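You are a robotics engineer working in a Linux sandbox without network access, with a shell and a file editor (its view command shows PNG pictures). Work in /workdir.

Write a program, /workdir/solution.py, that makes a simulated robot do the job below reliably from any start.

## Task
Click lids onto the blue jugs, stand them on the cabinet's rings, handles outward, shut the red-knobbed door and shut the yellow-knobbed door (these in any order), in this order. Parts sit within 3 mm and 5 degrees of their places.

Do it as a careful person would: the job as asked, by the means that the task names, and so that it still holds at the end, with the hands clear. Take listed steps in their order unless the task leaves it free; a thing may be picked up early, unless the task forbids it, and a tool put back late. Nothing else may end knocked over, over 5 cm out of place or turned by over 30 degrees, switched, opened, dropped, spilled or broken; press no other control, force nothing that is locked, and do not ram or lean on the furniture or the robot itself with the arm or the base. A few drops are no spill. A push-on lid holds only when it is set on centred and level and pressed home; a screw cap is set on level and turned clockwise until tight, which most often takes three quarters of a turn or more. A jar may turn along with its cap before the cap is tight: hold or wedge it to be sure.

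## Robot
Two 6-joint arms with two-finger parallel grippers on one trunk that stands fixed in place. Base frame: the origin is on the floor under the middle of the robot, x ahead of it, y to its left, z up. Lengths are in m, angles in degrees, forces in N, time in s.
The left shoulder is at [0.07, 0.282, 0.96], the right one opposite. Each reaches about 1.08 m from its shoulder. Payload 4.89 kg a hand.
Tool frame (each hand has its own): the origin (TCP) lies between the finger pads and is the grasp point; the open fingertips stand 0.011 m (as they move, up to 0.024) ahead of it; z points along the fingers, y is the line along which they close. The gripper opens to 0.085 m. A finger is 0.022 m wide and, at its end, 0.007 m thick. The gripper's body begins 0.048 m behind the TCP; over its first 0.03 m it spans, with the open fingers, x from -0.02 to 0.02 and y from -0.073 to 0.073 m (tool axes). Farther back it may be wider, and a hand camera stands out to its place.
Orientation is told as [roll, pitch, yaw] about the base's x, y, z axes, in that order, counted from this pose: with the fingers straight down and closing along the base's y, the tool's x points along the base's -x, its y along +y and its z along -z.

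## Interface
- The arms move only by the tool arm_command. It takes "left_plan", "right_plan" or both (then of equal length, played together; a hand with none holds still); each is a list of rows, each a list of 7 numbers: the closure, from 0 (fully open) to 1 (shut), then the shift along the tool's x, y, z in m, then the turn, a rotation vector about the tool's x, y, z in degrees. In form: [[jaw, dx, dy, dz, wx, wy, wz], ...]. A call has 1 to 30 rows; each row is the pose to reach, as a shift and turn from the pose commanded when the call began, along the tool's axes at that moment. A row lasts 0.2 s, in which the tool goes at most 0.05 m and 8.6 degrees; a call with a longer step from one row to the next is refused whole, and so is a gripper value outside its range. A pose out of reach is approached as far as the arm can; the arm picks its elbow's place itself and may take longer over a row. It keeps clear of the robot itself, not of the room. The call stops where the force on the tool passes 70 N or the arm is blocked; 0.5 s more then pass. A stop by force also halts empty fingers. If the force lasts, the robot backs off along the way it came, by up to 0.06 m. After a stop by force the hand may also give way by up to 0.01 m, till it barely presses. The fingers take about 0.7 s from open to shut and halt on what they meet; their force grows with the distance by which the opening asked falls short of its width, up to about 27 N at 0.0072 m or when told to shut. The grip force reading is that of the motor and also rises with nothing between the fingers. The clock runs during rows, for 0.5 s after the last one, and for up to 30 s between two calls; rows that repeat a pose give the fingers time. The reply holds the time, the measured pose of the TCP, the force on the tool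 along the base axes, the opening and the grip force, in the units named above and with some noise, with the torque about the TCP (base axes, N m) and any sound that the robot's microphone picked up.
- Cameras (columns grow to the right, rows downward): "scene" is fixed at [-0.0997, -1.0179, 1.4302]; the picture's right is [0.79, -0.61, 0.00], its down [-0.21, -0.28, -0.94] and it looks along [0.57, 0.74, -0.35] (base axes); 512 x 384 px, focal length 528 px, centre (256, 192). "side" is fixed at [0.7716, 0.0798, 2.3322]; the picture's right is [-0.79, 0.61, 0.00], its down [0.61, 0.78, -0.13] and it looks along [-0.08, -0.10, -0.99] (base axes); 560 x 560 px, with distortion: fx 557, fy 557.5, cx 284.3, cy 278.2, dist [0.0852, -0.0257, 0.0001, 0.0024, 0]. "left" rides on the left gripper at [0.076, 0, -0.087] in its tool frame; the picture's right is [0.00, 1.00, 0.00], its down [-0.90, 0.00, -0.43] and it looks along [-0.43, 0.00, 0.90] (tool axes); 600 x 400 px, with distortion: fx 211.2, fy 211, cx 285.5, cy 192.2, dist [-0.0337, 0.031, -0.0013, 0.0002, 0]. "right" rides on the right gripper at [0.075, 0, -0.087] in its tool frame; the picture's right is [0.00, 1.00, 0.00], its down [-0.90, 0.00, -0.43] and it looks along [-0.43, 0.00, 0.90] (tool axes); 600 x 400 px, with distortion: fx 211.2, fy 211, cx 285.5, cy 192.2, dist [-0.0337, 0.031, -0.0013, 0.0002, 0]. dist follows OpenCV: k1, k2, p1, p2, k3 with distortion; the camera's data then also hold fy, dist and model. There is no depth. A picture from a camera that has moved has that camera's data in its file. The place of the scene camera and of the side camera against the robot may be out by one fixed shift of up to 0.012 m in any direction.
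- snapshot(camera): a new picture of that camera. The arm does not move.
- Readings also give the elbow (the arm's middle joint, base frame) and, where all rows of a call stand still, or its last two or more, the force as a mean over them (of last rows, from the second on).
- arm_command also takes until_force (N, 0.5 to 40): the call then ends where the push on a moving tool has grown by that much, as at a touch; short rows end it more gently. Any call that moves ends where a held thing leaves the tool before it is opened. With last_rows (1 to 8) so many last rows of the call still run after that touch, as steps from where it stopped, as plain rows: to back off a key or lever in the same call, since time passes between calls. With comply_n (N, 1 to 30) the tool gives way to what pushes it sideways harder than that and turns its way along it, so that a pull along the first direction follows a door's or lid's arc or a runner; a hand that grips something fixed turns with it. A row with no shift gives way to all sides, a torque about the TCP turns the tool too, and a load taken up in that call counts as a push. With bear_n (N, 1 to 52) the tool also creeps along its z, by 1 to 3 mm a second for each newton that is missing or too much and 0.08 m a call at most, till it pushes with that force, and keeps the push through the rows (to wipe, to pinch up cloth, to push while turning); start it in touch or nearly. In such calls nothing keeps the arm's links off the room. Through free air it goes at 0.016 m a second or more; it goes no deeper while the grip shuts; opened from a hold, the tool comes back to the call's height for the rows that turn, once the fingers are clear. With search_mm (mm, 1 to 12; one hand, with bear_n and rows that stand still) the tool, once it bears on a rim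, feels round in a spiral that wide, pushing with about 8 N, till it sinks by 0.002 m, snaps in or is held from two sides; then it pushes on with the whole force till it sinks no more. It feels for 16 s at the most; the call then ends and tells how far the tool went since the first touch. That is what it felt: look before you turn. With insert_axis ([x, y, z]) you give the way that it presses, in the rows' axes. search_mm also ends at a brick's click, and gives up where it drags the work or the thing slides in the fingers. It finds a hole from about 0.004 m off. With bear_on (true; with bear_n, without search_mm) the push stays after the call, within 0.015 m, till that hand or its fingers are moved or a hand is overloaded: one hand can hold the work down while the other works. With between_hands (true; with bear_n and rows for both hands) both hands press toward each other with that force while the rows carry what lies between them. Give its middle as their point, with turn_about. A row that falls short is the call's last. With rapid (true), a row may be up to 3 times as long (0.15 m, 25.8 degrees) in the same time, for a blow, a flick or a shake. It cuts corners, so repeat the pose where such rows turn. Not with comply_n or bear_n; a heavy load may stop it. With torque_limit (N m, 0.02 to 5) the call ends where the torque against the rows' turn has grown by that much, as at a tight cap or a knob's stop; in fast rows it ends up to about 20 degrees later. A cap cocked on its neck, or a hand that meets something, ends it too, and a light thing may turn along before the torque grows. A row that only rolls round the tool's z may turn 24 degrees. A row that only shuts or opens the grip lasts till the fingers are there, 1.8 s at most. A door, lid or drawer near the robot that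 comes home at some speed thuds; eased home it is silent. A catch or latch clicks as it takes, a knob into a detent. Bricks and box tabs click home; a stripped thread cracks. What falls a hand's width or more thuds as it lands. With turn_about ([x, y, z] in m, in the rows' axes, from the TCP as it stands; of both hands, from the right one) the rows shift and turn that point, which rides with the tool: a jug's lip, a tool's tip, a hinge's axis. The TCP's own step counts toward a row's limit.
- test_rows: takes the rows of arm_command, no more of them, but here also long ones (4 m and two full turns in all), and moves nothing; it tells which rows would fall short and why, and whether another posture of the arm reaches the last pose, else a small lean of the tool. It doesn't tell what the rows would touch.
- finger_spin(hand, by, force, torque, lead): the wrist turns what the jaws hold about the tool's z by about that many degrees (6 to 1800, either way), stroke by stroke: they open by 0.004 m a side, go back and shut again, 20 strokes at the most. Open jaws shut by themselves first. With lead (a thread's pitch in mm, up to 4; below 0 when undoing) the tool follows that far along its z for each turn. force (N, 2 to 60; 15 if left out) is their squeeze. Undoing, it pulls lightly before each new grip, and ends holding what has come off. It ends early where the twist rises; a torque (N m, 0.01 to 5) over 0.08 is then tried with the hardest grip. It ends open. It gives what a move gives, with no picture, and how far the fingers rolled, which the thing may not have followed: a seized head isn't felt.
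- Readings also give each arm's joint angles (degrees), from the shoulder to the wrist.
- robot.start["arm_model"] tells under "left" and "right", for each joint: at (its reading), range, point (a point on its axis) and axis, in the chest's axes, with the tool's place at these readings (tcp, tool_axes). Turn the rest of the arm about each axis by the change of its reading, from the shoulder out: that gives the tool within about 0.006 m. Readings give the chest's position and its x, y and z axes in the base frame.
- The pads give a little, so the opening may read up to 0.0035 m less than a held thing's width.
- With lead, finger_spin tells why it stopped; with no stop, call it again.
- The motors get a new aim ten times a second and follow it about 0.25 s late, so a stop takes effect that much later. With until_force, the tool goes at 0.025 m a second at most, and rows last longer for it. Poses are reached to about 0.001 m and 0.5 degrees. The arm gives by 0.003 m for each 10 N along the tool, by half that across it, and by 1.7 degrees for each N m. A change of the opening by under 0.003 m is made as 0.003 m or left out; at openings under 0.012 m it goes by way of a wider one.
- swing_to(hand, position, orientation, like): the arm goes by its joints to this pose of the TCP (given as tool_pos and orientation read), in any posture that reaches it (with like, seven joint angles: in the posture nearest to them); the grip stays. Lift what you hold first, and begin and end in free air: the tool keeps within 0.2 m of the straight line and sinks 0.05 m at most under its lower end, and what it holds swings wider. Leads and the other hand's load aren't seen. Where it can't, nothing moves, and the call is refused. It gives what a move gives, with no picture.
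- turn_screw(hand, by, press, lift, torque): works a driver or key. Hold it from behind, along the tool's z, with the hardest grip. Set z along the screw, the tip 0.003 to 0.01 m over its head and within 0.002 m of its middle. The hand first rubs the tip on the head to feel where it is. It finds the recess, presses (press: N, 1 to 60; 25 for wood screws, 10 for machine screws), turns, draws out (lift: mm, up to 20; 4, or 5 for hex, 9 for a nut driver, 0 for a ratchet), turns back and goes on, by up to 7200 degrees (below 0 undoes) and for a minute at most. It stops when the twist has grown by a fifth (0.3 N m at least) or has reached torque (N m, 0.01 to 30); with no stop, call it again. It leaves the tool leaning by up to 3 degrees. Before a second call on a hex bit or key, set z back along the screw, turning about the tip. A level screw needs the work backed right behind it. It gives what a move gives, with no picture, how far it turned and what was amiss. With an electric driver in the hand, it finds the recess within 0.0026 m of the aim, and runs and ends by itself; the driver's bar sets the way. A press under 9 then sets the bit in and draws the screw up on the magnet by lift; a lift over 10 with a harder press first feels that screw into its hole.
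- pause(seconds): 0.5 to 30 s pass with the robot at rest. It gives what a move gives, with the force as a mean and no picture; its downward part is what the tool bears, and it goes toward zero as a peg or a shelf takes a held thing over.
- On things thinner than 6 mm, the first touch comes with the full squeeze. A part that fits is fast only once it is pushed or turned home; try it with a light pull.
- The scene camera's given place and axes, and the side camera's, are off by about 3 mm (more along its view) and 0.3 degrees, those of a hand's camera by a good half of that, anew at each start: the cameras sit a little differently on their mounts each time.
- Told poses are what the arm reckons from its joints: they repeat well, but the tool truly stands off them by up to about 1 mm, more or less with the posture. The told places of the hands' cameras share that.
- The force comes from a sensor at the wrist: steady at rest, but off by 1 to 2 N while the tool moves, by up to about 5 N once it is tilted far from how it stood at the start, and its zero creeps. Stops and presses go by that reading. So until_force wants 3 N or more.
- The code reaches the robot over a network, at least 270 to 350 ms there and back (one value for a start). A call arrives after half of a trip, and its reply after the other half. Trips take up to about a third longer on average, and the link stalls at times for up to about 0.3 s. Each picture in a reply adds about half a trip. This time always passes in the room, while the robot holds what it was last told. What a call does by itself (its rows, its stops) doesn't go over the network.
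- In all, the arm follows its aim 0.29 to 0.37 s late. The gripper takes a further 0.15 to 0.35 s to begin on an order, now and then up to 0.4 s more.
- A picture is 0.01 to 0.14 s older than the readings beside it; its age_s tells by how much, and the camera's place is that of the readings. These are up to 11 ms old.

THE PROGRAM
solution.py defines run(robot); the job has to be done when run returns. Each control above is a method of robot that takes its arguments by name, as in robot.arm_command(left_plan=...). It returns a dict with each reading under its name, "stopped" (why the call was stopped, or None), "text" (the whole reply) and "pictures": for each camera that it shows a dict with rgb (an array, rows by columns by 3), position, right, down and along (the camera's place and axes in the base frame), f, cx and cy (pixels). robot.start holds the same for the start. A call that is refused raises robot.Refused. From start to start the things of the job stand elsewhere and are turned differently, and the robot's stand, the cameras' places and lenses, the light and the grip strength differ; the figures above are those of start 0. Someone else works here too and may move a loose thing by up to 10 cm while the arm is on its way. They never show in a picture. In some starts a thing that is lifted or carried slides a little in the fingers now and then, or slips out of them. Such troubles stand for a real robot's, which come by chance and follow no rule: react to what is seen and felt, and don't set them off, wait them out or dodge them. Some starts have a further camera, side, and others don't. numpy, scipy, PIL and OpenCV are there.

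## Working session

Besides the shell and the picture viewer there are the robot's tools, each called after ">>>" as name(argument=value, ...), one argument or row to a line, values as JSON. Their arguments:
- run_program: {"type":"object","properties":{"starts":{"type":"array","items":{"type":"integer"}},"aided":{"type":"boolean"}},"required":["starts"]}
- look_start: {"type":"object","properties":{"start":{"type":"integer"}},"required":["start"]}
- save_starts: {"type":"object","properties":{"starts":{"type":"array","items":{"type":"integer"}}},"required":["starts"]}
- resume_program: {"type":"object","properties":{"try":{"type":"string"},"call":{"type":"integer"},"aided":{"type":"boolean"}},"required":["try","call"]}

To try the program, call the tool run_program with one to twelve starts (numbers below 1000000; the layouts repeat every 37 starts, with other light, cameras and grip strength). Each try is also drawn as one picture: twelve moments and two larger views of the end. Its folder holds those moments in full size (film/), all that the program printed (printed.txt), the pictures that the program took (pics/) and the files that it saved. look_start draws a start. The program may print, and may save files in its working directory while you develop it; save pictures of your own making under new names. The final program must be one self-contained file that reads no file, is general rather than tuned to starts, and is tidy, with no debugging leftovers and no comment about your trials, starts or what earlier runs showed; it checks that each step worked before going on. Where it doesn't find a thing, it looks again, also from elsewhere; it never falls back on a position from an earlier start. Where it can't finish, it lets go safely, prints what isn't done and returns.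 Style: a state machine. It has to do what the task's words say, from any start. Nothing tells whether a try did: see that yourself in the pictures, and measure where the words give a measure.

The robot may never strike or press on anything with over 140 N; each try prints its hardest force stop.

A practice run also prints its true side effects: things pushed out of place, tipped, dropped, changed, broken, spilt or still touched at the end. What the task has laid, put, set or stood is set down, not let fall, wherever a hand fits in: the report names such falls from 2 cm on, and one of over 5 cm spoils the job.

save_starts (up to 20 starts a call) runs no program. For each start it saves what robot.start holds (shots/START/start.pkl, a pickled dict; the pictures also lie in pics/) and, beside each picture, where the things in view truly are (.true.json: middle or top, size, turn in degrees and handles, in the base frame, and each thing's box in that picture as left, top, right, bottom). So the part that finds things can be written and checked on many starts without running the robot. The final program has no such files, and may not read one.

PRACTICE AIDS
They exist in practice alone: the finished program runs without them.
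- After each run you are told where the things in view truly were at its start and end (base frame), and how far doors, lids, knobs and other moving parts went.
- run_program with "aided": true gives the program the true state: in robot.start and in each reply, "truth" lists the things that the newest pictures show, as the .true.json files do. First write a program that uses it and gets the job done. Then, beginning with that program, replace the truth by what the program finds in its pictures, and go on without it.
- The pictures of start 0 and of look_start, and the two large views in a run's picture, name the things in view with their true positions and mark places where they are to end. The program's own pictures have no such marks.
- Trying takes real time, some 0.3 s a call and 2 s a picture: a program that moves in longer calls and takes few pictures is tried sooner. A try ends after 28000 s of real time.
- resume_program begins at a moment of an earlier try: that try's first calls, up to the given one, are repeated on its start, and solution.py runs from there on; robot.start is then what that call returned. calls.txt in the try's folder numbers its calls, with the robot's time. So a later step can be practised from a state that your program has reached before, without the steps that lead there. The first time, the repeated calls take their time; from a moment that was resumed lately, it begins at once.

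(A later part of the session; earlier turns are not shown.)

>>> run_program(
  starts=[124,129,130,131,132,133,134,135,136,137,138,139],
  aided=true,
)

```text
start 124: the program ran to its end; ended at 1314 s after 462 calls; force stops 0; side effects: none; picture: runs/019_start124/film.png
truly, at the start (base frame, m): small blue jug middle [0.62, 0.31, 0.796], turned 96.0 degrees; small blue jug middle [0.345, 0.31, 0.744], turned -112.0 degrees; small blue jug middle [1.055, -0.258, 0.796], turned -163.0 degrees; blue lid middle [0.645, 0.023, 0.745], turned -75.0 degrees; blue lid middle [0.733, -0.066, 0.745], turned -35.0 degrees; blue lid middle [0.822, -0.154, 0.745], turned 5.0 degrees; red-knobbed door middle [0.597, 0.115, 0.851], turned to 112.0 degrees (shut 0.0, open 120.0); yellow-knobbed door middle [0.914, -0.202, 0.851], turned to 112.0 degrees (shut 0.0, open 120.0); jug cabinet middle [0.871, 0.072, 0.849], turned -45.0 degrees
truly, at the end (base frame, m): small blue jug middle [0.87, 0.07, 0.806], turned -47.0 degrees; small blue jug middle [0.79, 0.149, 0.806], turned -46.0 degrees; small blue jug middle [0.944, -0.248, 0.796], turned -169.0 degrees; blue lid middle [0.883, 0.082, 0.883], turned 147.0 degrees; blue lid middle [0.947, -0.265, 0.873], turned -76.0 degrees; blue lid middle [0.803, 0.161, 0.883], turned 39.0 degrees; red-knobbed door middle [0.597, 0.115, 0.851], turned to 112.0 degrees (shut 0.0, open 120.0); yellow-knobbed door middle [0.904, -0.198, 0.851], turned to 105.6 degrees (shut 0.0, open 120.0)
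truly, parts that move: red-knobbed door turns from 0 (shut) to 120 (open) degrees: 112 at the start, 112 to 112 on the way, 112 at the end; yellow-knobbed door turns from 0 (shut) to 120 (open) degrees: 112 at the start, 105.6 to 112 on the way, 105.6 at the end; teal gift box left front ear turns from 90 (shut) to 0 (open) degrees: 0 at the start, 0 to 0 on the way, 0 at the end; teal gift box left outer wall turns from 90 (shut) to 0 (open) degrees: 0 at the start, 0 to 0 on the way, 0 at the end; teal gift box left inner wall turns from 90 (shut) to 0 (open) degrees: 0 at the start, 0 to 0 on the way, 0 at the end; teal gift box front wall turns from 90 (shut) to 0 (open) degrees: 0 at the start, 0 to 0 on the way, 0 at the end; teal gift box right front ear turns from 90 (shut) to 0 (open) degrees: 0 at the start, 0 to 0 on the way, 0 at the end
carry: forced drop
choose: no move is left that would help
choose: no move is left that would help
choose: no move is left that would help
choose: no move is left that would help
choose: no move is left that would help
choose: no move is left that would help
choose: no move is left that would help
Not done: 1 of 3 jugs not on a ring.
Not done: the red-knobbed door is not shut.
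Not done: the yellow-knobbed door is not shut.

start 129: the program ran to its end; ended at 1418 s after 514 calls; force stops 0; side effects: none; picture: runs/019_start129/film.png
truly, at the start (base frame, m): small blue jug middle [0.533, 0.3, 0.796], turned -64.0 degrees; small blue jug middle [0.346, 0.136, 0.796], turned -98.0 degrees; small blue jug middle [0.923, -0.263, 0.796], turned 110.0 degrees; blue lid middle [0.539, -0.013, 0.745], turned -75.0 degrees; blue lid middle [0.627, -0.101, 0.745], turned -35.0 degrees; blue lid middle [0.7, -0.211, 0.745], turned 35.0 degrees; red-knobbed door middle [0.491, 0.08, 0.851], turned to 112.0 degrees (shut 0.0, open 120.0); yellow-knobbed door middle [0.808, -0.237, 0.851], turned to 112.0 degrees (shut 0.0, open 120.0)
truly, at the end (base frame, m): small blue jug middle [0.763, 0.035, 0.806], turned -44.0 degrees; small blue jug middle [0.685, 0.114, 0.806], turned -45.0 degrees; small blue jug middle [0.074, -0.353, 0.034], turned 90.0 degrees; blue lid middle [0.776, 0.048, 0.883], turned -49.0 degrees; blue lid middle [0.697, 0.127, 0.883], turned 22.0 degrees; blue lid middle [0.146, -0.381, 0.047], turned -114.0 degrees; red-knobbed door middle [0.491, 0.08, 0.851], turned to 112.0 degrees (shut 0.0, open 120.0); yellow-knobbed door middle [0.808, -0.237, 0.851], turned to 112.0 degrees (shut 0.0, open 120.0)
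truly, parts that move: red-knobbed door turns from 0 (shut) to 120 (open) degrees: 112 at the start, 112 to 112 on the way, 112 at the end; yellow-knobbed door turns from 0 (shut) to 120 (open) degrees: 112 at the start, 112 to 112 on the way, 112 at the end; left glass door turns from 0 (shut) to 95 (open) degrees: 0 at the start, 0 to 0 on the way, 0 at the end; teal gift box left front ear turns from 90 (shut) to 0 (open) degrees: 0 at the start, 0 to 0 on the way, 0 at the end; teal gift box left outer wall turns from 90 (shut) to 0 (open) degrees: 0 at the start, 0 to 0 on the way, 0 at the end; teal gift box left wall top turns from 90 (shut) to 0 (open) degrees: 0 at the start, 0 to 0 on the way, 0 at the end; teal gift box left inner wall turns from 90 (shut) to 0 (open) degrees: 0 at the start, 0 to 0 on the way, 0 at the end; teal gift box front wall turns from 90 (shut) to 0 (open) degrees: 0 at the start, 0 to 0 on the way, 0 at the end
carry: the lid has slipped out of the fingers
approach: a lid is not where it was
carry: forced drop
approach: a jug is not where it was
approach: a jug is not where it was
approach: a jug is not where it was
approach: a jug is not where it was
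approach: a jug is not where it was
approach: a jug is not where it was
approach: a jug is not where it was
Not done: 1 of 3 jugs not on a ring.
Not done: the red-knobbed door is not shut.
Not done: the yellow-knobbed door is not shut.

start 130: the program ran to its end; ended at 1305 s after 453 calls; force stops 0; side effects: none; picture: runs/019_start130/film.png
truly, at the start (base frame, m): small blue jug middle [0.587, 0.345, 0.796], turned -143.0 degrees; small blue jug middle [0.423, 0.234, 0.796], turned 85.0 degrees; small blue jug middle [0.98, -0.277, 0.796], turned 179.0 degrees; blue lid middle [0.61, 0.058, 0.745], turned -75.0 degrees; blue lid middle [0.698, -0.03, 0.745], turned -35.0 degrees; blue lid middle [0.786, -0.119, 0.745], turned 5.0 degrees; red-knobbed door middle [0.562, 0.15, 0.851], turned to 112.0 degrees (shut 0.0, open 120.0); yellow-knobbed door middle [0.879, -0.166, 0.851], turned to 112.0 degrees (shut 0.0, open 120.0); jug cabinet middle [0.835, 0.107, 0.849], turned -45.0 degrees; pine board middle [0.774, 0.046, 0.722], turned -45.0 degrees
truly, at the end (base frame, m): small blue jug middle [0.751, 0.449, 0.744], turned -168.0 degrees; small blue jug middle [0.755, 0.185, 0.806], turned -46.0 degrees; small blue jug middle [0.834, 0.105, 0.806], turned -45.0 degrees; blue lid middle [0.767, 0.198, 0.883], turned 160.0 degrees; blue lid middle [0.708, 0.514, 0.757], turned -154.0 degrees; blue lid middle [0.846, 0.118, 0.883], turned 86.0 degrees; red-knobbed door middle [0.562, 0.15, 0.851], turned to 112.0 degrees (shut 0.0, open 120.0); yellow-knobbed door middle [0.879, -0.166, 0.851], turned to 112.0 degrees (shut 0.0, open 120.0)
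truly, parts that move: red-knobbed door turns from 0 (shut) to 120 (open) degrees: 112 at the start, 112 to 112 on the way, 112 at the end; yellow-knobbed door turns from 0 (shut) to 120 (open) degrees: 112 at the start, 112 to 112 on the way, 112 at the end; left glass door turns from 0 (shut) to 95 (open) degrees: 0 at the start, 0 to 0 on the way, 0 at the end; teal gift box left front ear turns from 90 (shut) to 0 (open) degrees: 0 at the start, 0 to 0 on the way, 0 at the end; teal gift box left outer wall turns from 90 (shut) to 0 (open) degrees: 0 at the start, 0 to 0 on the way, 0 at the end; teal gift box left wall top turns from 90 (shut) to 0 (open) degrees: 0 at the start, 0 to 0 on the way, 0 at the end; teal gift box left inner wall turns from 90 (shut) to 0 (open) degrees: 0 at the start, 0 to 0 on the way, 0 at the end; teal gift box front wall turns from 90 (shut) to 0 (open) degrees: 0 at the start, 0 to 0 on the way, 0 at the end
approach: a lid is not where it was
carry: forced drop
choose: no move is left that would help
choose: no move is left that would help
choose: no move is left that would help
choose: no move is left that would help
choose: no move is left that would help
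choose: no move is left that would help
choose: no move is left that would help
Not done: 1 of 3 jugs not on a ring.
Not done: the red-knobbed door is not shut.
Not done: the yellow-knobbed door is not shut.

start 131: the program ran to its end; ended at 1039 s after 423 calls; force stops 0; side effects: none; picture: runs/019_start131/film.png
truly, at the start (base frame, m): small blue jug middle [0.551, 0.425, 0.796], turned -175.0 degrees; small blue jug middle [0.483, 0.283, 0.796], turned 33.0 degrees; small blue jug middle [1.028, -0.224, 0.796], turned -117.0 degrees; blue lid middle [0.61, 0.058, 0.745], turned -75.0 degrees; blue lid middle [0.722, -0.012, 0.745], turned -57.0 degrees; blue lid middle [0.752, -0.151, 0.745], turned 40.0 degrees; red-knobbed door middle [0.562, 0.15, 0.851], turned to 112.0 degrees (shut 0.0, open 120.0); yellow-knobbed door middle [0.879, -0.167, 0.851], turned to 112.0 degrees (shut 0.0, open 120.0)
truly, at the end (base frame, m): small blue jug middle [0.914, 0.027, 0.806], turned -46.0 degrees; small blue jug middle [0.755, 0.185, 0.806], turned -45.0 degrees; small blue jug middle [0.834, 0.106, 0.806], turned -45.0 degrees; blue lid middle [0.767, 0.197, 0.883], turned -148.0 degrees; blue lid middle [0.927, 0.039, 0.883], turned 71.0 degrees; blue lid middle [0.847, 0.118, 0.883], turned -179.0 degrees; red-knobbed door middle [0.711, 0.111, 0.851], turned to 0.0 degrees (shut 0.0, open 120.0); yellow-knobbed door middle [0.839, -0.018, 0.851], turned to -0.0 degrees (shut 0.0, open 120.0)
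truly, parts that move: red-knobbed door turns from 0 (shut) to 120 (open) degrees: 112 at the start, 0 to 112 on the way, 0 at the end; yellow-knobbed door turns from 0 (shut) to 120 (open) degrees: 112 at the start, 0 to 112 on the way, -0 at the end; left glass door turns from 0 (shut) to 95 (open) degrees: 0 at the start, 0 to 0 on the way, 0 at the end; teal gift box left front ear turns from 90 (shut) to 0 (open) degrees: 0 at the start, 0 to 0 on the way, 0 at the end; teal gift box left outer wall turns from 90 (shut) to 0 (open) degrees: 0 at the start, 0 to 0 on the way, 0 at the end; teal gift box left wall top turns from 90 (shut) to 0 (open) degrees: 0 at the start, 0 to 0 on the way, 0 at the end; teal gift box left inner wall turns from 90 (shut) to 0 (open) degrees: 0 at the start, 0 to 0 on the way, 0 at the end; teal gift box front wall turns from 90 (shut) to 0 (open) degrees: 0 at the start, 0 to 0 on the way, 0 at the end
carry: forced drop
choose: no move is left that would help

start 132: the program ran to its end; ended at 1434 s after 506 calls; force stops 0; side effects: none; picture: runs/019_start132/film.png
truly, at the start (base frame, m): small blue jug middle [0.663, 0.282, 0.796], turned -164.0 degrees; small blue jug middle [0.533, 0.178, 0.796], turned -65.0 degrees; small blue jug middle [0.964, -0.324, 0.796], turned -126.0 degrees; blue lid middle [0.61, -0.013, 0.745], turned -75.0 degrees; blue lid middle [0.698, -0.101, 0.745], turned -35.0 degrees; blue lid middle [0.786, -0.19, 0.745], turned 5.0 degrees; red-knobbed door middle [0.562, 0.079, 0.851], turned to 112.0 degrees (shut 0.0, open 120.0); yellow-knobbed door middle [0.879, -0.237, 0.851], turned to 112.0 degrees (shut 0.0, open 120.0); jug cabinet middle [0.835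, 0.036, 0.849], turned -45.0 degrees
truly, at the end (base frame, m): small blue jug middle [0.834, 0.035, 0.806], turned -46.0 degrees; small blue jug middle [0.592, -0.692, 0.034], turned -165.0 degrees; small blue jug middle [0.914, -0.043, 0.806], turned -45.0 degrees; blue lid middle [0.6, -0.614, 0.047], turned -166.0 degrees; blue lid middle [0.847, 0.047, 0.883], turned 68.0 degrees; blue lid middle [0.927, -0.031, 0.883], turned 32.0 degrees; red-knobbed door middle [0.561, 0.083, 0.851], turned to 114.1 degrees (shut 0.0, open 120.0); yellow-knobbed door middle [0.891, -0.241, 0.851], turned to 120.0 degrees (shut 0.0, open 120.0)
truly, parts that move: red-knobbed door turns from 0 (shut) to 120 (open) degrees: 112 at the start, 112 to 114.1 on the way, 114.1 at the end; yellow-knobbed door turns from 0 (shut) to 120 (open) degrees: 112 at the start, 112 to 120 on the way, 120 at the end; left glass door turns from 0 (shut) to 95 (open) degrees: 0 at the start, 0 to 0 on the way, 0 at the end; teal gift box left outer wall turns from 90 (shut) to 0 (open) degrees: 0 at the start, 0 to 0 on the way, 0 at the end; teal gift box left wall top turns from 90 (shut) to 0 (open) degrees: 0 at the start, 0 to 0 on the way, 0 at the end; teal gift box left inner wall turns from 90 (shut) to 0 (open) degrees: 0 at the start, 0 to 0 on the way, 0 at the end; teal gift box left back ear turns from 90 (shut) to 0 (open) degrees: 0 at the start, 0 to 0 on the way, 0 at the end; teal gift box right outer wall turns from 90 (shut) to 0 (open) degrees: 0 at the start, 0 to 0 on the way, 0 at the end
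carry: the lid has slipped out of the fingers
carry: forced drop
approach: a jug is not where it was
approach: a jug is not where it was
approach: a jug is not where it was
approach: a jug is not where it was
approach: a jug is not where it was
approach: a jug is not where it was
approach: a jug is not where it was
approach: a jug is not where it was
Not done: 1 of 3 jugs not on a ring.
Not done: the red-knobbed door is not shut.
Not done: the yellow-knobbed door is not shut.

start 133: the program ran to its end; ended at 1362 s after 473 calls; force stops 0; side effects: none; picture: runs/019_start133/film.png
truly, at the start (base frame, m): small blue jug middle [0.552, 0.29, 0.796], turned 95.0 degrees; small blue jug middle [0.389, 0.192, 0.796], turned -137.0 degrees; small blue jug middle [1.061, -0.279, 0.796], turned -95.0 degrees; blue lid middle [0.61, -0.013, 0.745], turned -75.0 degrees; blue lid middle [0.698, -0.101, 0.745], turned -35.0 degrees; blue lid middle [0.786, -0.19, 0.745], turned 5.0 degrees; red-knobbed door middle [0.562, 0.079, 0.851], turned to 112.0 degrees (shut 0.0, open 120.0); yellow-knobbed door middle [0.879, -0.237, 0.851], turned to 112.0 degrees (shut 0.0, open 120.0)
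truly, at the end (base frame, m): small blue jug middle [0.695, -0.316, 0.034], turned -8.0 degrees; small blue jug middle [0.755, 0.114, 0.806], turned -46.0 degrees; small blue jug middle [0.834, 0.035, 0.806], turned -45.0 degrees; blue lid middle [0.768, 0.127, 0.883], turned 20.0 degrees; blue lid middle [0.846, 0.047, 0.883], turned 0.0 degrees; blue lid middle [0.712, -0.392, 0.047], turned -177.0 degrees; red-knobbed door middle [0.561, 0.081, 0.851], turned to 112.8 degrees (shut 0.0, open 120.0); yellow-knobbed door middle [0.879, -0.237, 0.851], turned to 112.0 degrees (shut 0.0, open 120.0)
truly, parts that move: red-knobbed door turns from 0 (shut) to 120 (open) degrees: 112 at the start, 112 to 112.8 on the way, 112.8 at the end; yellow-knobbed door turns from 0 (shut) to 120 (open) degrees: 112 at the start, 112 to 112 on the way, 112 at the end; teal gift box left front ear turns from 90 (shut) to 0 (open) degrees: 0 at the start, 0 to 0 on the way, 0 at the end; teal gift box left outer wall turns from 90 (shut) to 0 (open) degrees: 0 at the start, 0 to 0 on the way, 0 at the end; teal gift box left wall top turns from 90 (shut) to 0 (open) degrees: 0 at the start, 0 to 0 on the way, 0 at the end; teal gift box left inner wall turns from 90 (shut) to 0 (open) degrees: 0 at the start, 0 to 0 on the way, 0 at the end; teal gift box front wall turns from 90 (shut) to 0 (open) degrees: 0 at the start, 0 to 0 on the way, 0 at the end; teal gift box right front ear turns from 90 (shut) to 0 (open) degrees: 0 at the start, 0 to 0 on the way, 0 at the end
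carry: forced drop
approach: a jug is not where it was
approach: a jug is not where it was
approach: a jug is not where it was
approach: a jug is not where it was
approach: a jug is not where it was
approach: a jug is not where it was
approach: a jug is not where it was
approach: a jug is not where it was
approach: a jug is not where it was
Not done: 1 of 3 jugs not on a ring.
Not done: the red-knobbed door is not shut.
Not done: the yellow-knobbed door is not shut.

start 134: the program ran to its end; ended at 1078 s after 427 calls; force stops 0; side effects: none; picture: runs/019_start134/film.png
truly, at the start (base frame, m): small blue jug middle [0.813, 0.477, 0.744], turned -170.0 degrees; small blue jug middle [0.684, 0.363, 0.796], turned 175.0 degrees; small blue jug middle [0.704, -0.413, 0.796], turned 86.0 degrees; blue lid middle [0.672, 0.06, 0.745], turned -120.0 degrees; blue lid middle [0.672, -0.065, 0.745], turned -80.0 degrees; blue lid middle [0.672, -0.19, 0.745], turned -40.0 degrees; red-knobbed door middle [0.703, 0.159, 0.851], turned to 112.0 degrees (shut 0.0, open 120.0); yellow-knobbed door middle [0.703, -0.289, 0.851], turned to 112.0 degrees (shut 0.0, open 120.0)
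truly, at the end (base frame, m): small blue jug middle [0.866, 0.046, 0.806], turned -90.0 degrees; small blue jug middle [0.866, -0.177, 0.806], turned -89.0 degrees; small blue jug middle [0.866, -0.066, 0.806], turned -91.0 degrees; blue lid middle [0.884, 0.046, 0.883], turned -100.0 degrees; blue lid middle [0.884, -0.066, 0.883], turned 93.0 degrees; blue lid middle [0.884, -0.177, 0.883], turned 42.0 degrees; red-knobbed door middle [0.782, 0.026, 0.851], turned to 0.0 degrees (shut 0.0, open 120.0); yellow-knobbed door middle [0.781, -0.156, 0.851], turned to -0.0 degrees (shut 0.0, open 120.0)
truly, parts that move: red-knobbed door turns from 0 (shut) to 120 (open) degrees: 112 at the start, 0 to 112 on the way, 0 at the end; yellow-knobbed door turns from 0 (shut) to 120 (open) degrees: 112 at the start, 0 to 112 on the way, -0 at the end; left glass door turns from 0 (shut) to 95 (open) degrees: 0 at the start, 0 to 0 on the way, 0 at the end; teal gift box front wall turns from 90 (shut) to 0 (open) degrees: 0 at the start, 0 to 0 on the way, 0 at the end; teal gift box left front ear turns from 90 (shut) to 0 (open) degrees: 0 at the start, 0 to 0 on the way, 0 at the end; teal gift box back wall turns from 90 (shut) to 0 (open) degrees: 0 at the start, 0 to 0 on the way, 0 at the end; teal gift box left outer wall turns from 90 (shut) to 0 (open) degrees: 0 at the start, 0 to 0 on the way, 0 at the end; teal gift box left wall top turns from 90 (shut) to 0 (open) degrees: 0 at the start, 0 to 0 on the way, 0 at the end
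carry: forced drop
approach: a jug nearby has left its place

start 135: the program ran to its end; ended at 354 s after 150 calls; force stops 0; side effects: none; picture: runs/019_start135/film.png
truly, at the start (base frame, m): small blue jug middle [0.564, 0.461, 0.796], turned 49.0 degrees; small blue jug middle [0.436, 0.3, 0.796], turned 70.0 degrees; small blue jug middle [1.02, -0.185, 0.796], turned -15.0 degrees; blue lid middle [0.643, 0.167, 0.745], turned -128.0 degrees; blue lid middle [0.698, 0.04, 0.745], turned -35.0 degrees; blue lid middle [0.769, -0.059, 0.745], turned 122.0 degrees; red-knobbed door middle [0.562, 0.221, 0.851], turned to 112.0 degrees (shut 0.0, open 120.0); yellow-knobbed door middle [0.879, -0.096, 0.851], turned to 112.0 degrees (shut 0.0, open 120.0); jug cabinet middle [0.835, 0.178, 0.849], turned -45.0 degrees
truly, at the end (base frame, m): small blue jug middle [0.564, 0.461, 0.796], turned 49.0 degrees; small blue jug middle [0.436, 0.3, 0.796], turned 70.0 degrees; small blue jug middle [1.02, -0.185, 0.796], turned -15.0 degrees; blue lid middle [0.645, 0.168, 0.745], turned -129.0 degrees; blue lid middle [0.546, 0.106, 0.745], turned -5.0 degrees; blue lid middle [0.769, -0.059, 0.745], turned 122.0 degrees; red-knobbed door middle [0.562, 0.221, 0.851], turned to 112.0 degrees (shut 0.0, open 120.0); yellow-knobbed door middle [0.879, -0.096, 0.851], turned to 112.0 degrees (shut 0.0, open 120.0)
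truly, parts that move: red-knobbed door turns from 0 (shut) to 120 (open) degrees: 112 at the start, 112 to 112 on the way, 112 at the end; yellow-knobbed door turns from 0 (shut) to 120 (open) degrees: 112 at the start, 112 to 112 on the way, 112 at the end; left glass door turns from 0 (shut) to 95 (open) degrees: 0 at the start, 0 to 0 on the way, 0 at the end; teal gift box front wall turns from 90 (shut) to 0 (open) degrees: 0 at the start, 0 to 0 on the way, 0 at the end; teal gift box right front ear turns from 90 (shut) to 0 (open) degrees: 0 at the start, 0 to 0 on the way, 0 at the end; teal gift box left front ear turns from 90 (shut) to 0 (open) degrees: 0 at the start, 0 to 0 on the way, 0 at the end; teal gift box right outer wall turns from 90 (shut) to 0 (open) degrees: 0 at the start, 0 to 0 on the way, 0 at the end
carry: forced drop
survey: the left arm fell short of a pose
survey: the left arm fell short of a pose
survey: the left arm fell short of a pose
survey: the left arm fell short of a pose
survey: the left arm fell short of a pose
survey: the left arm fell short of a pose
survey: the left arm fell short of a pose
survey: the left arm fell short of a pose
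survey: the left arm fell short of a pose
Not done: 3 of 3 jugs without a lid.
Not done: 3 of 3 jugs not on a ring.
Not done: the red-knobbed door is not shut.
Not done: the yellow-knobbed door is not shut.

start 136: the program ran to its end; ended at 1345 s after 480 calls; force stops 0; side effects: none; picture: runs/019_start136/film.png
truly, at the start (base frame, m): small blue jug middle [0.561, 0.394, 0.796], turned 62.0 degrees; small blue jug middle [0.402, 0.27, 0.796], turned -107.0 degrees; small blue jug middle [0.986, -0.312, 0.796], turned 54.0 degrees; blue lid middle [0.586, 0.032, 0.745], turned 144.0 degrees; blue lid middle [0.698, -0.03, 0.745], turned -35.0 degrees; blue lid middle [0.786, -0.119, 0.745], turned 5.0 degrees; red-knobbed door middle [0.562, 0.15, 0.851], turned to 112.0 degrees (shut 0.0, open 120.0); yellow-knobbed door middle [0.879, -0.167, 0.851], turned to 112.0 degrees (shut 0.0, open 120.0); jug cabinet middle [0.835, 0.107, 0.849], turned -45.0 degrees; pine board middle [0.774, 0.046, 0.722], turned -45.0 degrees
truly, at the end (base frame, m): small blue jug middle [0.834, 0.106, 0.806], turned -45.0 degrees; small blue jug middle [0.755, 0.185, 0.806], turned -46.0 degrees; small blue jug middle [0.391, -1.051, 0.034], turned 126.0 degrees; blue lid middle [0.768, 0.197, 0.883], turned -148.0 degrees; blue lid middle [0.433, -0.986, 0.047], turned -44.0 degrees; blue lid middle [0.847, 0.118, 0.883], turned -71.0 degrees; red-knobbed door middle [0.562, 0.15, 0.851], turned to 112.0 degrees (shut 0.0, open 120.0); yellow-knobbed door middle [0.879, -0.167, 0.851], turned to 112.0 degrees (shut 0.0, open 120.0)
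truly, parts that move: red-knobbed door turns from 0 (shut) to 120 (open) degrees: 112 at the start, 112 to 112 on the way, 112 at the end; yellow-knobbed door turns from 0 (shut) to 120 (open) degrees: 112 at the start, 112 to 112 on the way, 112 at the end; teal gift box left front ear turns from 90 (shut) to 0 (open) degrees: 0 at the start, 0 to 0 on the way, 0 at the end; teal gift box left outer wall turns from 90 (shut) to 0 (open) degrees: 0 at the start, 0 to 0 on the way, 0 at the end; teal gift box left wall top turns from 90 (shut) to 0 (open) degrees: 0 at the start, 0 to 0 on the way, 0 at the end; teal gift box left inner wall turns from 90 (shut) to 0 (open) degrees: 0 at the start, 0 to 0 on the way, 0 at the end; teal gift box front wall turns from 90 (shut) to 0 (open) degrees: 0 at the start, 0 to 0 on the way, 0 at the end; teal gift box right outer wall turns from 90 (shut) to 0 (open) degrees: 0 at the start, 0 to 0 on the way, 0 at the end
carry: forced drop
approach: a jug is not where it was
approach: a jug is not where it was
approach: a jug is not where it was
approach: a jug is not where it was
approach: a jug is not where it was
approach: a jug is not where it was
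approach: a jug is not where it was
approach: a jug is not where it was
approach: a jug is not where it was
Not done: 1 of 3 jugs not on a ring.
Not done: the red-knobbed door is not shut.
Not done: the yellow-knobbed door is not shut.

start 137: the program ran to its end; ended at 1144 s after 368 calls; force stops 0; side effects: none; picture: runs/019_start137/film.png
truly, at the start (base frame, m): small blue jug middle [0.87, 0.317, 0.796], turned -85.0 degrees; small blue jug middle [0.707, 0.346, 0.796], turned -21.0 degrees; small blue jug middle [0.76, -0.384, 0.796], turned -126.0 degrees; blue lid middle [0.672, 0.06, 0.745], turned -120.0 degrees; blue lid middle [0.672, -0.065, 0.745], turned -80.0 degrees; blue lid middle [0.672, -0.19, 0.745], turned -40.0 degrees; red-knobbed door middle [0.703, 0.159, 0.851], turned to 112.0 degrees (shut 0.0, open 120.0); yellow-knobbed door middle [0.703, -0.289, 0.851], turned to 112.0 degrees (shut 0.0, open 120.0)
truly, at the end (base frame, m): small blue jug middle [0.872, 0.317, 0.796], turned -84.0 degrees; small blue jug middle [0.697, 0.265, 0.784], turned -21.0 degrees; small blue jug middle [0.761, -0.384, 0.796], turned -126.0 degrees; blue lid middle [0.889, 0.319, 0.873], turned -110.0 degrees; blue lid middle [0.775, -0.394, 0.873], turned -90.0 degrees; blue lid middle [0.672, -0.19, 0.745], turned -40.0 degrees; red-knobbed door middle [0.702, 0.155, 0.851], turned to 109.5 degrees (shut 0.0, open 120.0); yellow-knobbed door middle [0.703, -0.289, 0.851], turned to 112.0 degrees (shut 0.0, open 120.0)
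truly, parts that move: red-knobbed door turns from 0 (shut) to 120 (open) degrees: 112 at the start, 109.5 to 112 on the way, 109.5 at the end; yellow-knobbed door turns from 0 (shut) to 120 (open) degrees: 112 at the start, 112 to 112 on the way, 112 at the end; left glass door turns from 0 (shut) to 95 (open) degrees: 0 at the start, 0 to 0 on the way, 0 at the end; teal gift box front wall turns from 90 (shut) to 0 (open) degrees: 0 at the start, 0 to 0 on the way, 0 at the end; teal gift box left front ear turns from 90 (shut) to 0 (open) degrees: 0 at the start, 0 to 0 on the way, 0 at the end; teal gift box right front ear turns from 90 (shut) to 0 (open) degrees: 0 at the start, 0 to 0 on the way, 0 at the end; teal gift box left outer wall turns from 90 (shut) to 0 (open) degrees: 0 at the start, 0 to 0 on the way, 0 at the end; teal gift box left wall top turns from 90 (shut) to 0 (open) degrees: 0 at the start, 0 to 0 on the way, 0 at the end
carry: forced drop
approach: a jug is not where it was
approach: a jug is not where it was
choose: no move is left that would help
approach: a jug is not where it was
approach: a jug is not where it was
approach: a jug is not where it was
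approach: a jug is not where it was
approach: a jug is not where it was
approach: a jug is not where it was
Not done: 1 of 3 jugs without a lid.
Not done: 3 of 3 jugs not on a ring.
Not done: the red-knobbed door is not shut.
Not done: the yellow-knobbed door is not shut.

start 138: the program ran to its end; ended at 1012 s after 391 calls; force stops 0; side effects: none; picture: runs/019_start138/film.png
truly, at the start (base frame, m): small blue jug middle [0.596, 0.285, 0.796], turned 106.0 degrees; small blue jug middle [0.374, 0.233, 0.796], turned 166.0 degrees; small blue jug middle [0.944, -0.304, 0.796], turned -169.0 degrees; blue lid middle [0.574, 0.023, 0.745], turned -75.0 degrees; blue lid middle [0.663, -0.066, 0.745], turned -35.0 degrees; blue lid middle [0.751, -0.154, 0.745], turned 5.0 degrees; red-knobbed door middle [0.526, 0.115, 0.851], turned to 112.0 degrees (shut 0.0, open 120.0); yellow-knobbed door middle [0.843, -0.202, 0.851], turned to 112.0 degrees (shut 0.0, open 120.0); jug cabinet middle [0.8, 0.072, 0.849], turned -45.0 degrees
truly, at the end (base frame, m): small blue jug middle [0.879, -0.008, 0.806], turned -46.0 degrees; small blue jug middle [0.719, 0.15, 0.806], turned -45.0 degrees; small blue jug middle [0.799, 0.071, 0.806], turned -46.0 degrees; blue lid middle [0.732, 0.163, 0.883], turned 78.0 degrees; blue lid middle [0.891, 0.004, 0.883], turned 178.0 degrees; blue lid middle [0.812, 0.083, 0.883], turned 153.0 degrees; red-knobbed door middle [0.675, 0.075, 0.851], turned to 0.0 degrees (shut 0.0, open 120.0); yellow-knobbed door middle [0.804, -0.053, 0.851], turned to -0.0 degrees (shut 0.0, open 120.0)
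truly, parts that move: red-knobbed door turns from 0 (shut) to 120 (open) degrees: 112 at the start, 0 to 112 on the way, 0 at the end; yellow-knobbed door turns from 0 (shut) to 120 (open) degrees: 112 at the start, 0 to 112 on the way, -0 at the end; left glass door turns from 0 (shut) to 95 (open) degrees: 0 at the start, 0 to 0 on the way, 0 at the end; teal gift box left front ear turns from 90 (shut) to 0 (open) degrees: 0 at the start, 0 to 0 on the way, 0 at the end; teal gift box left outer wall turns from 90 (shut) to 0 (open) degrees: 0 at the start, 0 to 0 on the way, 0 at the end; teal gift box left wall top turns from 90 (shut) to 0 (open) degrees: 0 at the start, 0 to 0 on the way, 0 at the end; teal gift box left inner wall turns from 90 (shut) to 0 (open) degrees: 0 at the start, 0 to 0 on the way, 0 at the end; teal gift box front wall turns from 90 (shut) to 0 (open) degrees: 0 at the start, 0 to 0 on the way, 0 at the end
carry: forced drop

start 139: the program ran to its end; ended at 1134 s after 456 calls; force stops 0; side effects: none; picture: runs/019_start139/film.png
truly, at the start (base frame, m): small blue jug middle [0.48, 0.501, 0.745], turned -153.0 degrees; small blue jug middle [0.368, 0.124, 0.796], turned 134.0 degrees; small blue jug middle [0.932, -0.316, 0.796], turned -104.0 degrees; blue lid middle [0.539, -0.013, 0.745], turned -75.0 degrees; blue lid middle [0.627, -0.101, 0.745], turned -35.0 degrees; blue lid middle [0.738, -0.189, 0.745], turned 43.0 degrees; red-knobbed door middle [0.491, 0.079, 0.851], turned to 112.0 degrees (shut 0.0, open 120.0); yellow-knobbed door middle [0.808, -0.237, 0.851], turned to 112.0 degrees (shut 0.0, open 120.0); jug cabinet middle [0.765, 0.036, 0.849], turned -45.0 degrees
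truly, at the end (base frame, m): small blue jug middle [0.684, 0.114, 0.806], turned -45.0 degrees; small blue jug middle [0.763, 0.035, 0.806], turned -46.0 degrees; small blue jug middle [0.844, -0.044, 0.806], turned -45.0 degrees; blue lid middle [0.697, 0.127, 0.883], turned 106.0 degrees; blue lid middle [0.776, 0.047, 0.883], turned 171.0 degrees; blue lid middle [0.856, -0.031, 0.883], turned 109.0 degrees; red-knobbed door middle [0.64, 0.04, 0.851], turned to 0.0 degrees (shut 0.0, open 120.0); yellow-knobbed door middle [0.768, -0.088, 0.851], turned to -0.0 degrees (shut 0.0, open 120.0)
truly, parts that move: red-knobbed door turns from 0 (shut) to 120 (open) degrees: 112 at the start, 0 to 112 on the way, 0 at the end; yellow-knobbed door turns from 0 (shut) to 120 (open) degrees: 112 at the start, 0 to 112 on the way, -0 at the end; left glass door turns from 0 (shut) to 95 (open) degrees: 0 at the start, 0 to 0 on the way, 0 at the end; teal gift box left front ear turns from 90 (shut) to 0 (open) degrees: 0 at the start, 0 to 0 on the way, 0 at the end; teal gift box left outer wall turns from 90 (shut) to 0 (open) degrees: 0 at the start, 0 to 0 on the way, 0 at the end; teal gift box left wall top turns from 90 (shut) to 0 (open) degrees: 0 at the start, 0 to 0 on the way, 0 at the end; teal gift box left inner wall turns from 90 (shut) to 0 (open) degrees: 0 at the start, 0 to 0 on the way, 0 at the end; teal gift box front wall turns from 90 (shut) to 0 (open) degrees: 0 at the start, 0 to 0 on the way, 0 at the end
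carry: forced drop
take: the fingers did not close on the thing
```

```bash
cd /workdir/runs; for r in 019_start*; do echo "== $r $(tail -1 $r/log.txt)"; grep -B40 "FORCED DROP" $r/log.txt | grep APPROACH | tail -1 | cut -c1-120; grep "FORCED DROP" $r/log.txt; grep -B1 "slipped out" $r/log.txt | grep "stop=" | sed 's/stop=.*one.//' ; done; grep -h "held #" 019_start138/log.txt | cut -c1-60 | head -20
```

```text
== 019_start124 END {'move': 17, 'seat': 1, 'slide': 1, 'trouble': 8, 'stuck': 8} real=2010
APPROACH #228 t=538 real=717 right Jug tab 28>28 (0.38,-0.03)>(0.11,-0.09)  c5.2
FORCED DROP at [272.8 -99.5 281. ] tab
== 019_start129 END {'move': 17, 'trouble': 10, 'seat': 1, 'slide': 1} real=2031
APPROACH #208 t=521 real=747 right Jug tab 0>0 (0.32,-0.04)>(0.11,-0.08)  c3.7
FORCED DROP at [ 224.5 -292.2  131.6] tab
      #53 r  F=[ 0.4 -0.1 -0.3] w=0.0000 ['heard: thud'] [ 562.7   13.  1014.2]
== 019_start130 END {'move': 17, 'seat': 1, 'trouble': 9, 'slide': 1, 'stuck': 8} real=2665
APPROACH #170 t=414 real=612 left Jug tab 0>0 (-0.33,0.07)>(-0.11,-0.08)  c3.8
FORCED DROP at [-188.9   23.7  299.9] tab
== 019_start131 END {'move': 12, 'seat': 1, 'trouble': 2, 'slide': 1, 'stuck': 1} real=1305
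APPROACH #166 t=373 real=545 left Jug tab 0>0 (-0.30,0.08)>(-0.11,-0.08)  c3.8
FORCED DROP at [-299.8   80.6  328.2] tab
== 019_start132 END {'move': 17, 'seat': 1, 'trouble': 10, 'slide': 1} real=2036
APPROACH #240 t=561 real=722 right Jug shelve 65>65 (-0.31,-0.02)>(-0.11,0.10)  c3.0
FORCED DROP at [-143.7  -53.8  270.6] shelve
      #128 r  F=[ 0.3 -0.6 -0.6] w=0.0000 ['heard: thud'] [ 770.7 -116.2 1019.6]
== 019_start133 END {'move': 17, 'seat': 1, 'trouble': 10, 'slide': 1} real=2220
APPROACH #136 t=315 real=507 left Jug tab 0>0 (-0.39,0.04)>(-0.11,-0.08)  c3.8
FORCED DROP at [-113.5  -85.   218.2] tab
== 019_start134 END {'move': 12, 'seat': 1, 'trouble': 2, 'slide': 1} real=1323
APPROACH #94 t=230 real=384 left Lid tab 15>15 (-0.13,-0.12)>(-0.37,-0.06)  c5.9
FORCED DROP at [-116.5 -100.1  113.6] tab
== 019_start135 END {'move': 1, 'trouble': 10} real=483
APPROACH #38 t=88 real=233 left Lid tab 15>15 (-0.00,-0.12)>(-0.41,0.08)  c3.6
FORCED DROP at [-162.7  -21.6  360.1] tab
== 019_start136 END {'move': 17, 'seat': 1, 'slide': 1, 'trouble': 10} real=2098
APPROACH #187 t=416 real=576 right Jug tab 15>15 (0.38,-0.12)>(0.00,-0.08)  c4.7
FORCED DROP at [ 215.4 -242.    62.2] tab
== 019_start137 END {'move': 12, 'seat': 1, 'trouble': 10, 'stuck': 1} real=1957
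APPROACH #111 t=267 real=424 left Jug handle 10>10 (-0.43,-0.08)>(-0.11,-0.09)  c2.4
FORCED DROP at [-423.4  -51.1  137.6] handle
== 019_start138 END {'move': 10, 'seat': 1, 'trouble': 1, 'open': 1, 'slide': 1} real=1192
APPROACH #142 t=329 real=498 left Jug tab 0>0 (-0.30,0.07)>(-0.11,-0.08)  c3.8
FORCED DROP at [-300.8  -57.6  292.8] tab
== 019_start139 END {'move': 13, 'trouble': 2, 'seat': 1, 'slide': 1} real=1335
APPROACH #40 t=98 real=240 right Lid tab 0>0 (-0.13,-0.12)>(-0.34,-0.16)  c6.3
FORCED DROP at [-123.8  -93.1  155.6] tab
    held #51 Lid sup 0.83 cnt 147 w 0.0118 Fz -0.4 moved [0.
    held #55 Lid sup 0.71 cnt 149 w 0.0118 Fz -0.3 moved [ 0
    held #56 Lid sup 0.72 cnt 149 w 0.0118 Fz -0.3 moved [-0
    held #60 Lid sup 0.69 cnt 149 w 0.0118 Fz 0.0 moved [ 0.
    held #85 Lid sup 0.87 cnt 148 w 0.0118 Fz -0.3 moved [-1
    held #89 Lid sup 0.65 cnt 148 w 0.0118 Fz -0.3 moved [ 0
    held #90 Lid sup 0.64 cnt 148 w 0.0118 Fz -0.3 moved [ 0
    held #94 Lid sup 0.64 cnt 147 w 0.0118 Fz 0.0 moved [-0.
    held #117 Lid sup 0.74 cnt 173 w 0.0118 Fz -0.2 moved [ 
    held #121 Lid sup 0.68 cnt 171 w 0.0118 Fz -0.1 moved [ 
    held #122 Lid sup 0.68 cnt 172 w 0.0118 Fz -0.1 moved [ 
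    held #126 Lid sup 0.70 cnt 172 w 0.0118 Fz -0.1 moved [-
    held #155 Jug sup 0.93 cnt 216 w 0.0118 Fz -1.2 moved [ 
    held #213 Jug sup 0.82 cnt 226 w 0.0118 Fz -0.8 moved [-
    held #217 Jug sup 0.80 cnt 222 w 0.0118 Fz -1.4 moved [0
    held #234 Jug sup 0.76 cnt 149 w 0.0233 Fz -2.2 moved [0
    held #236 Jug sup 0.67 cnt 151 w 0.0233 Fz -2.6 moved [-
    held #240 Jug sup 0.79 cnt 149 w 0.0233 Fz -3.1 moved [-
    held #264 Jug sup 0.85 cnt 228 w 0.0118 Fz -0.4 moved [0
    held #269 Jug sup 0.86 cnt 225 w 0.0118 Fz 0.3 moved [0.
```

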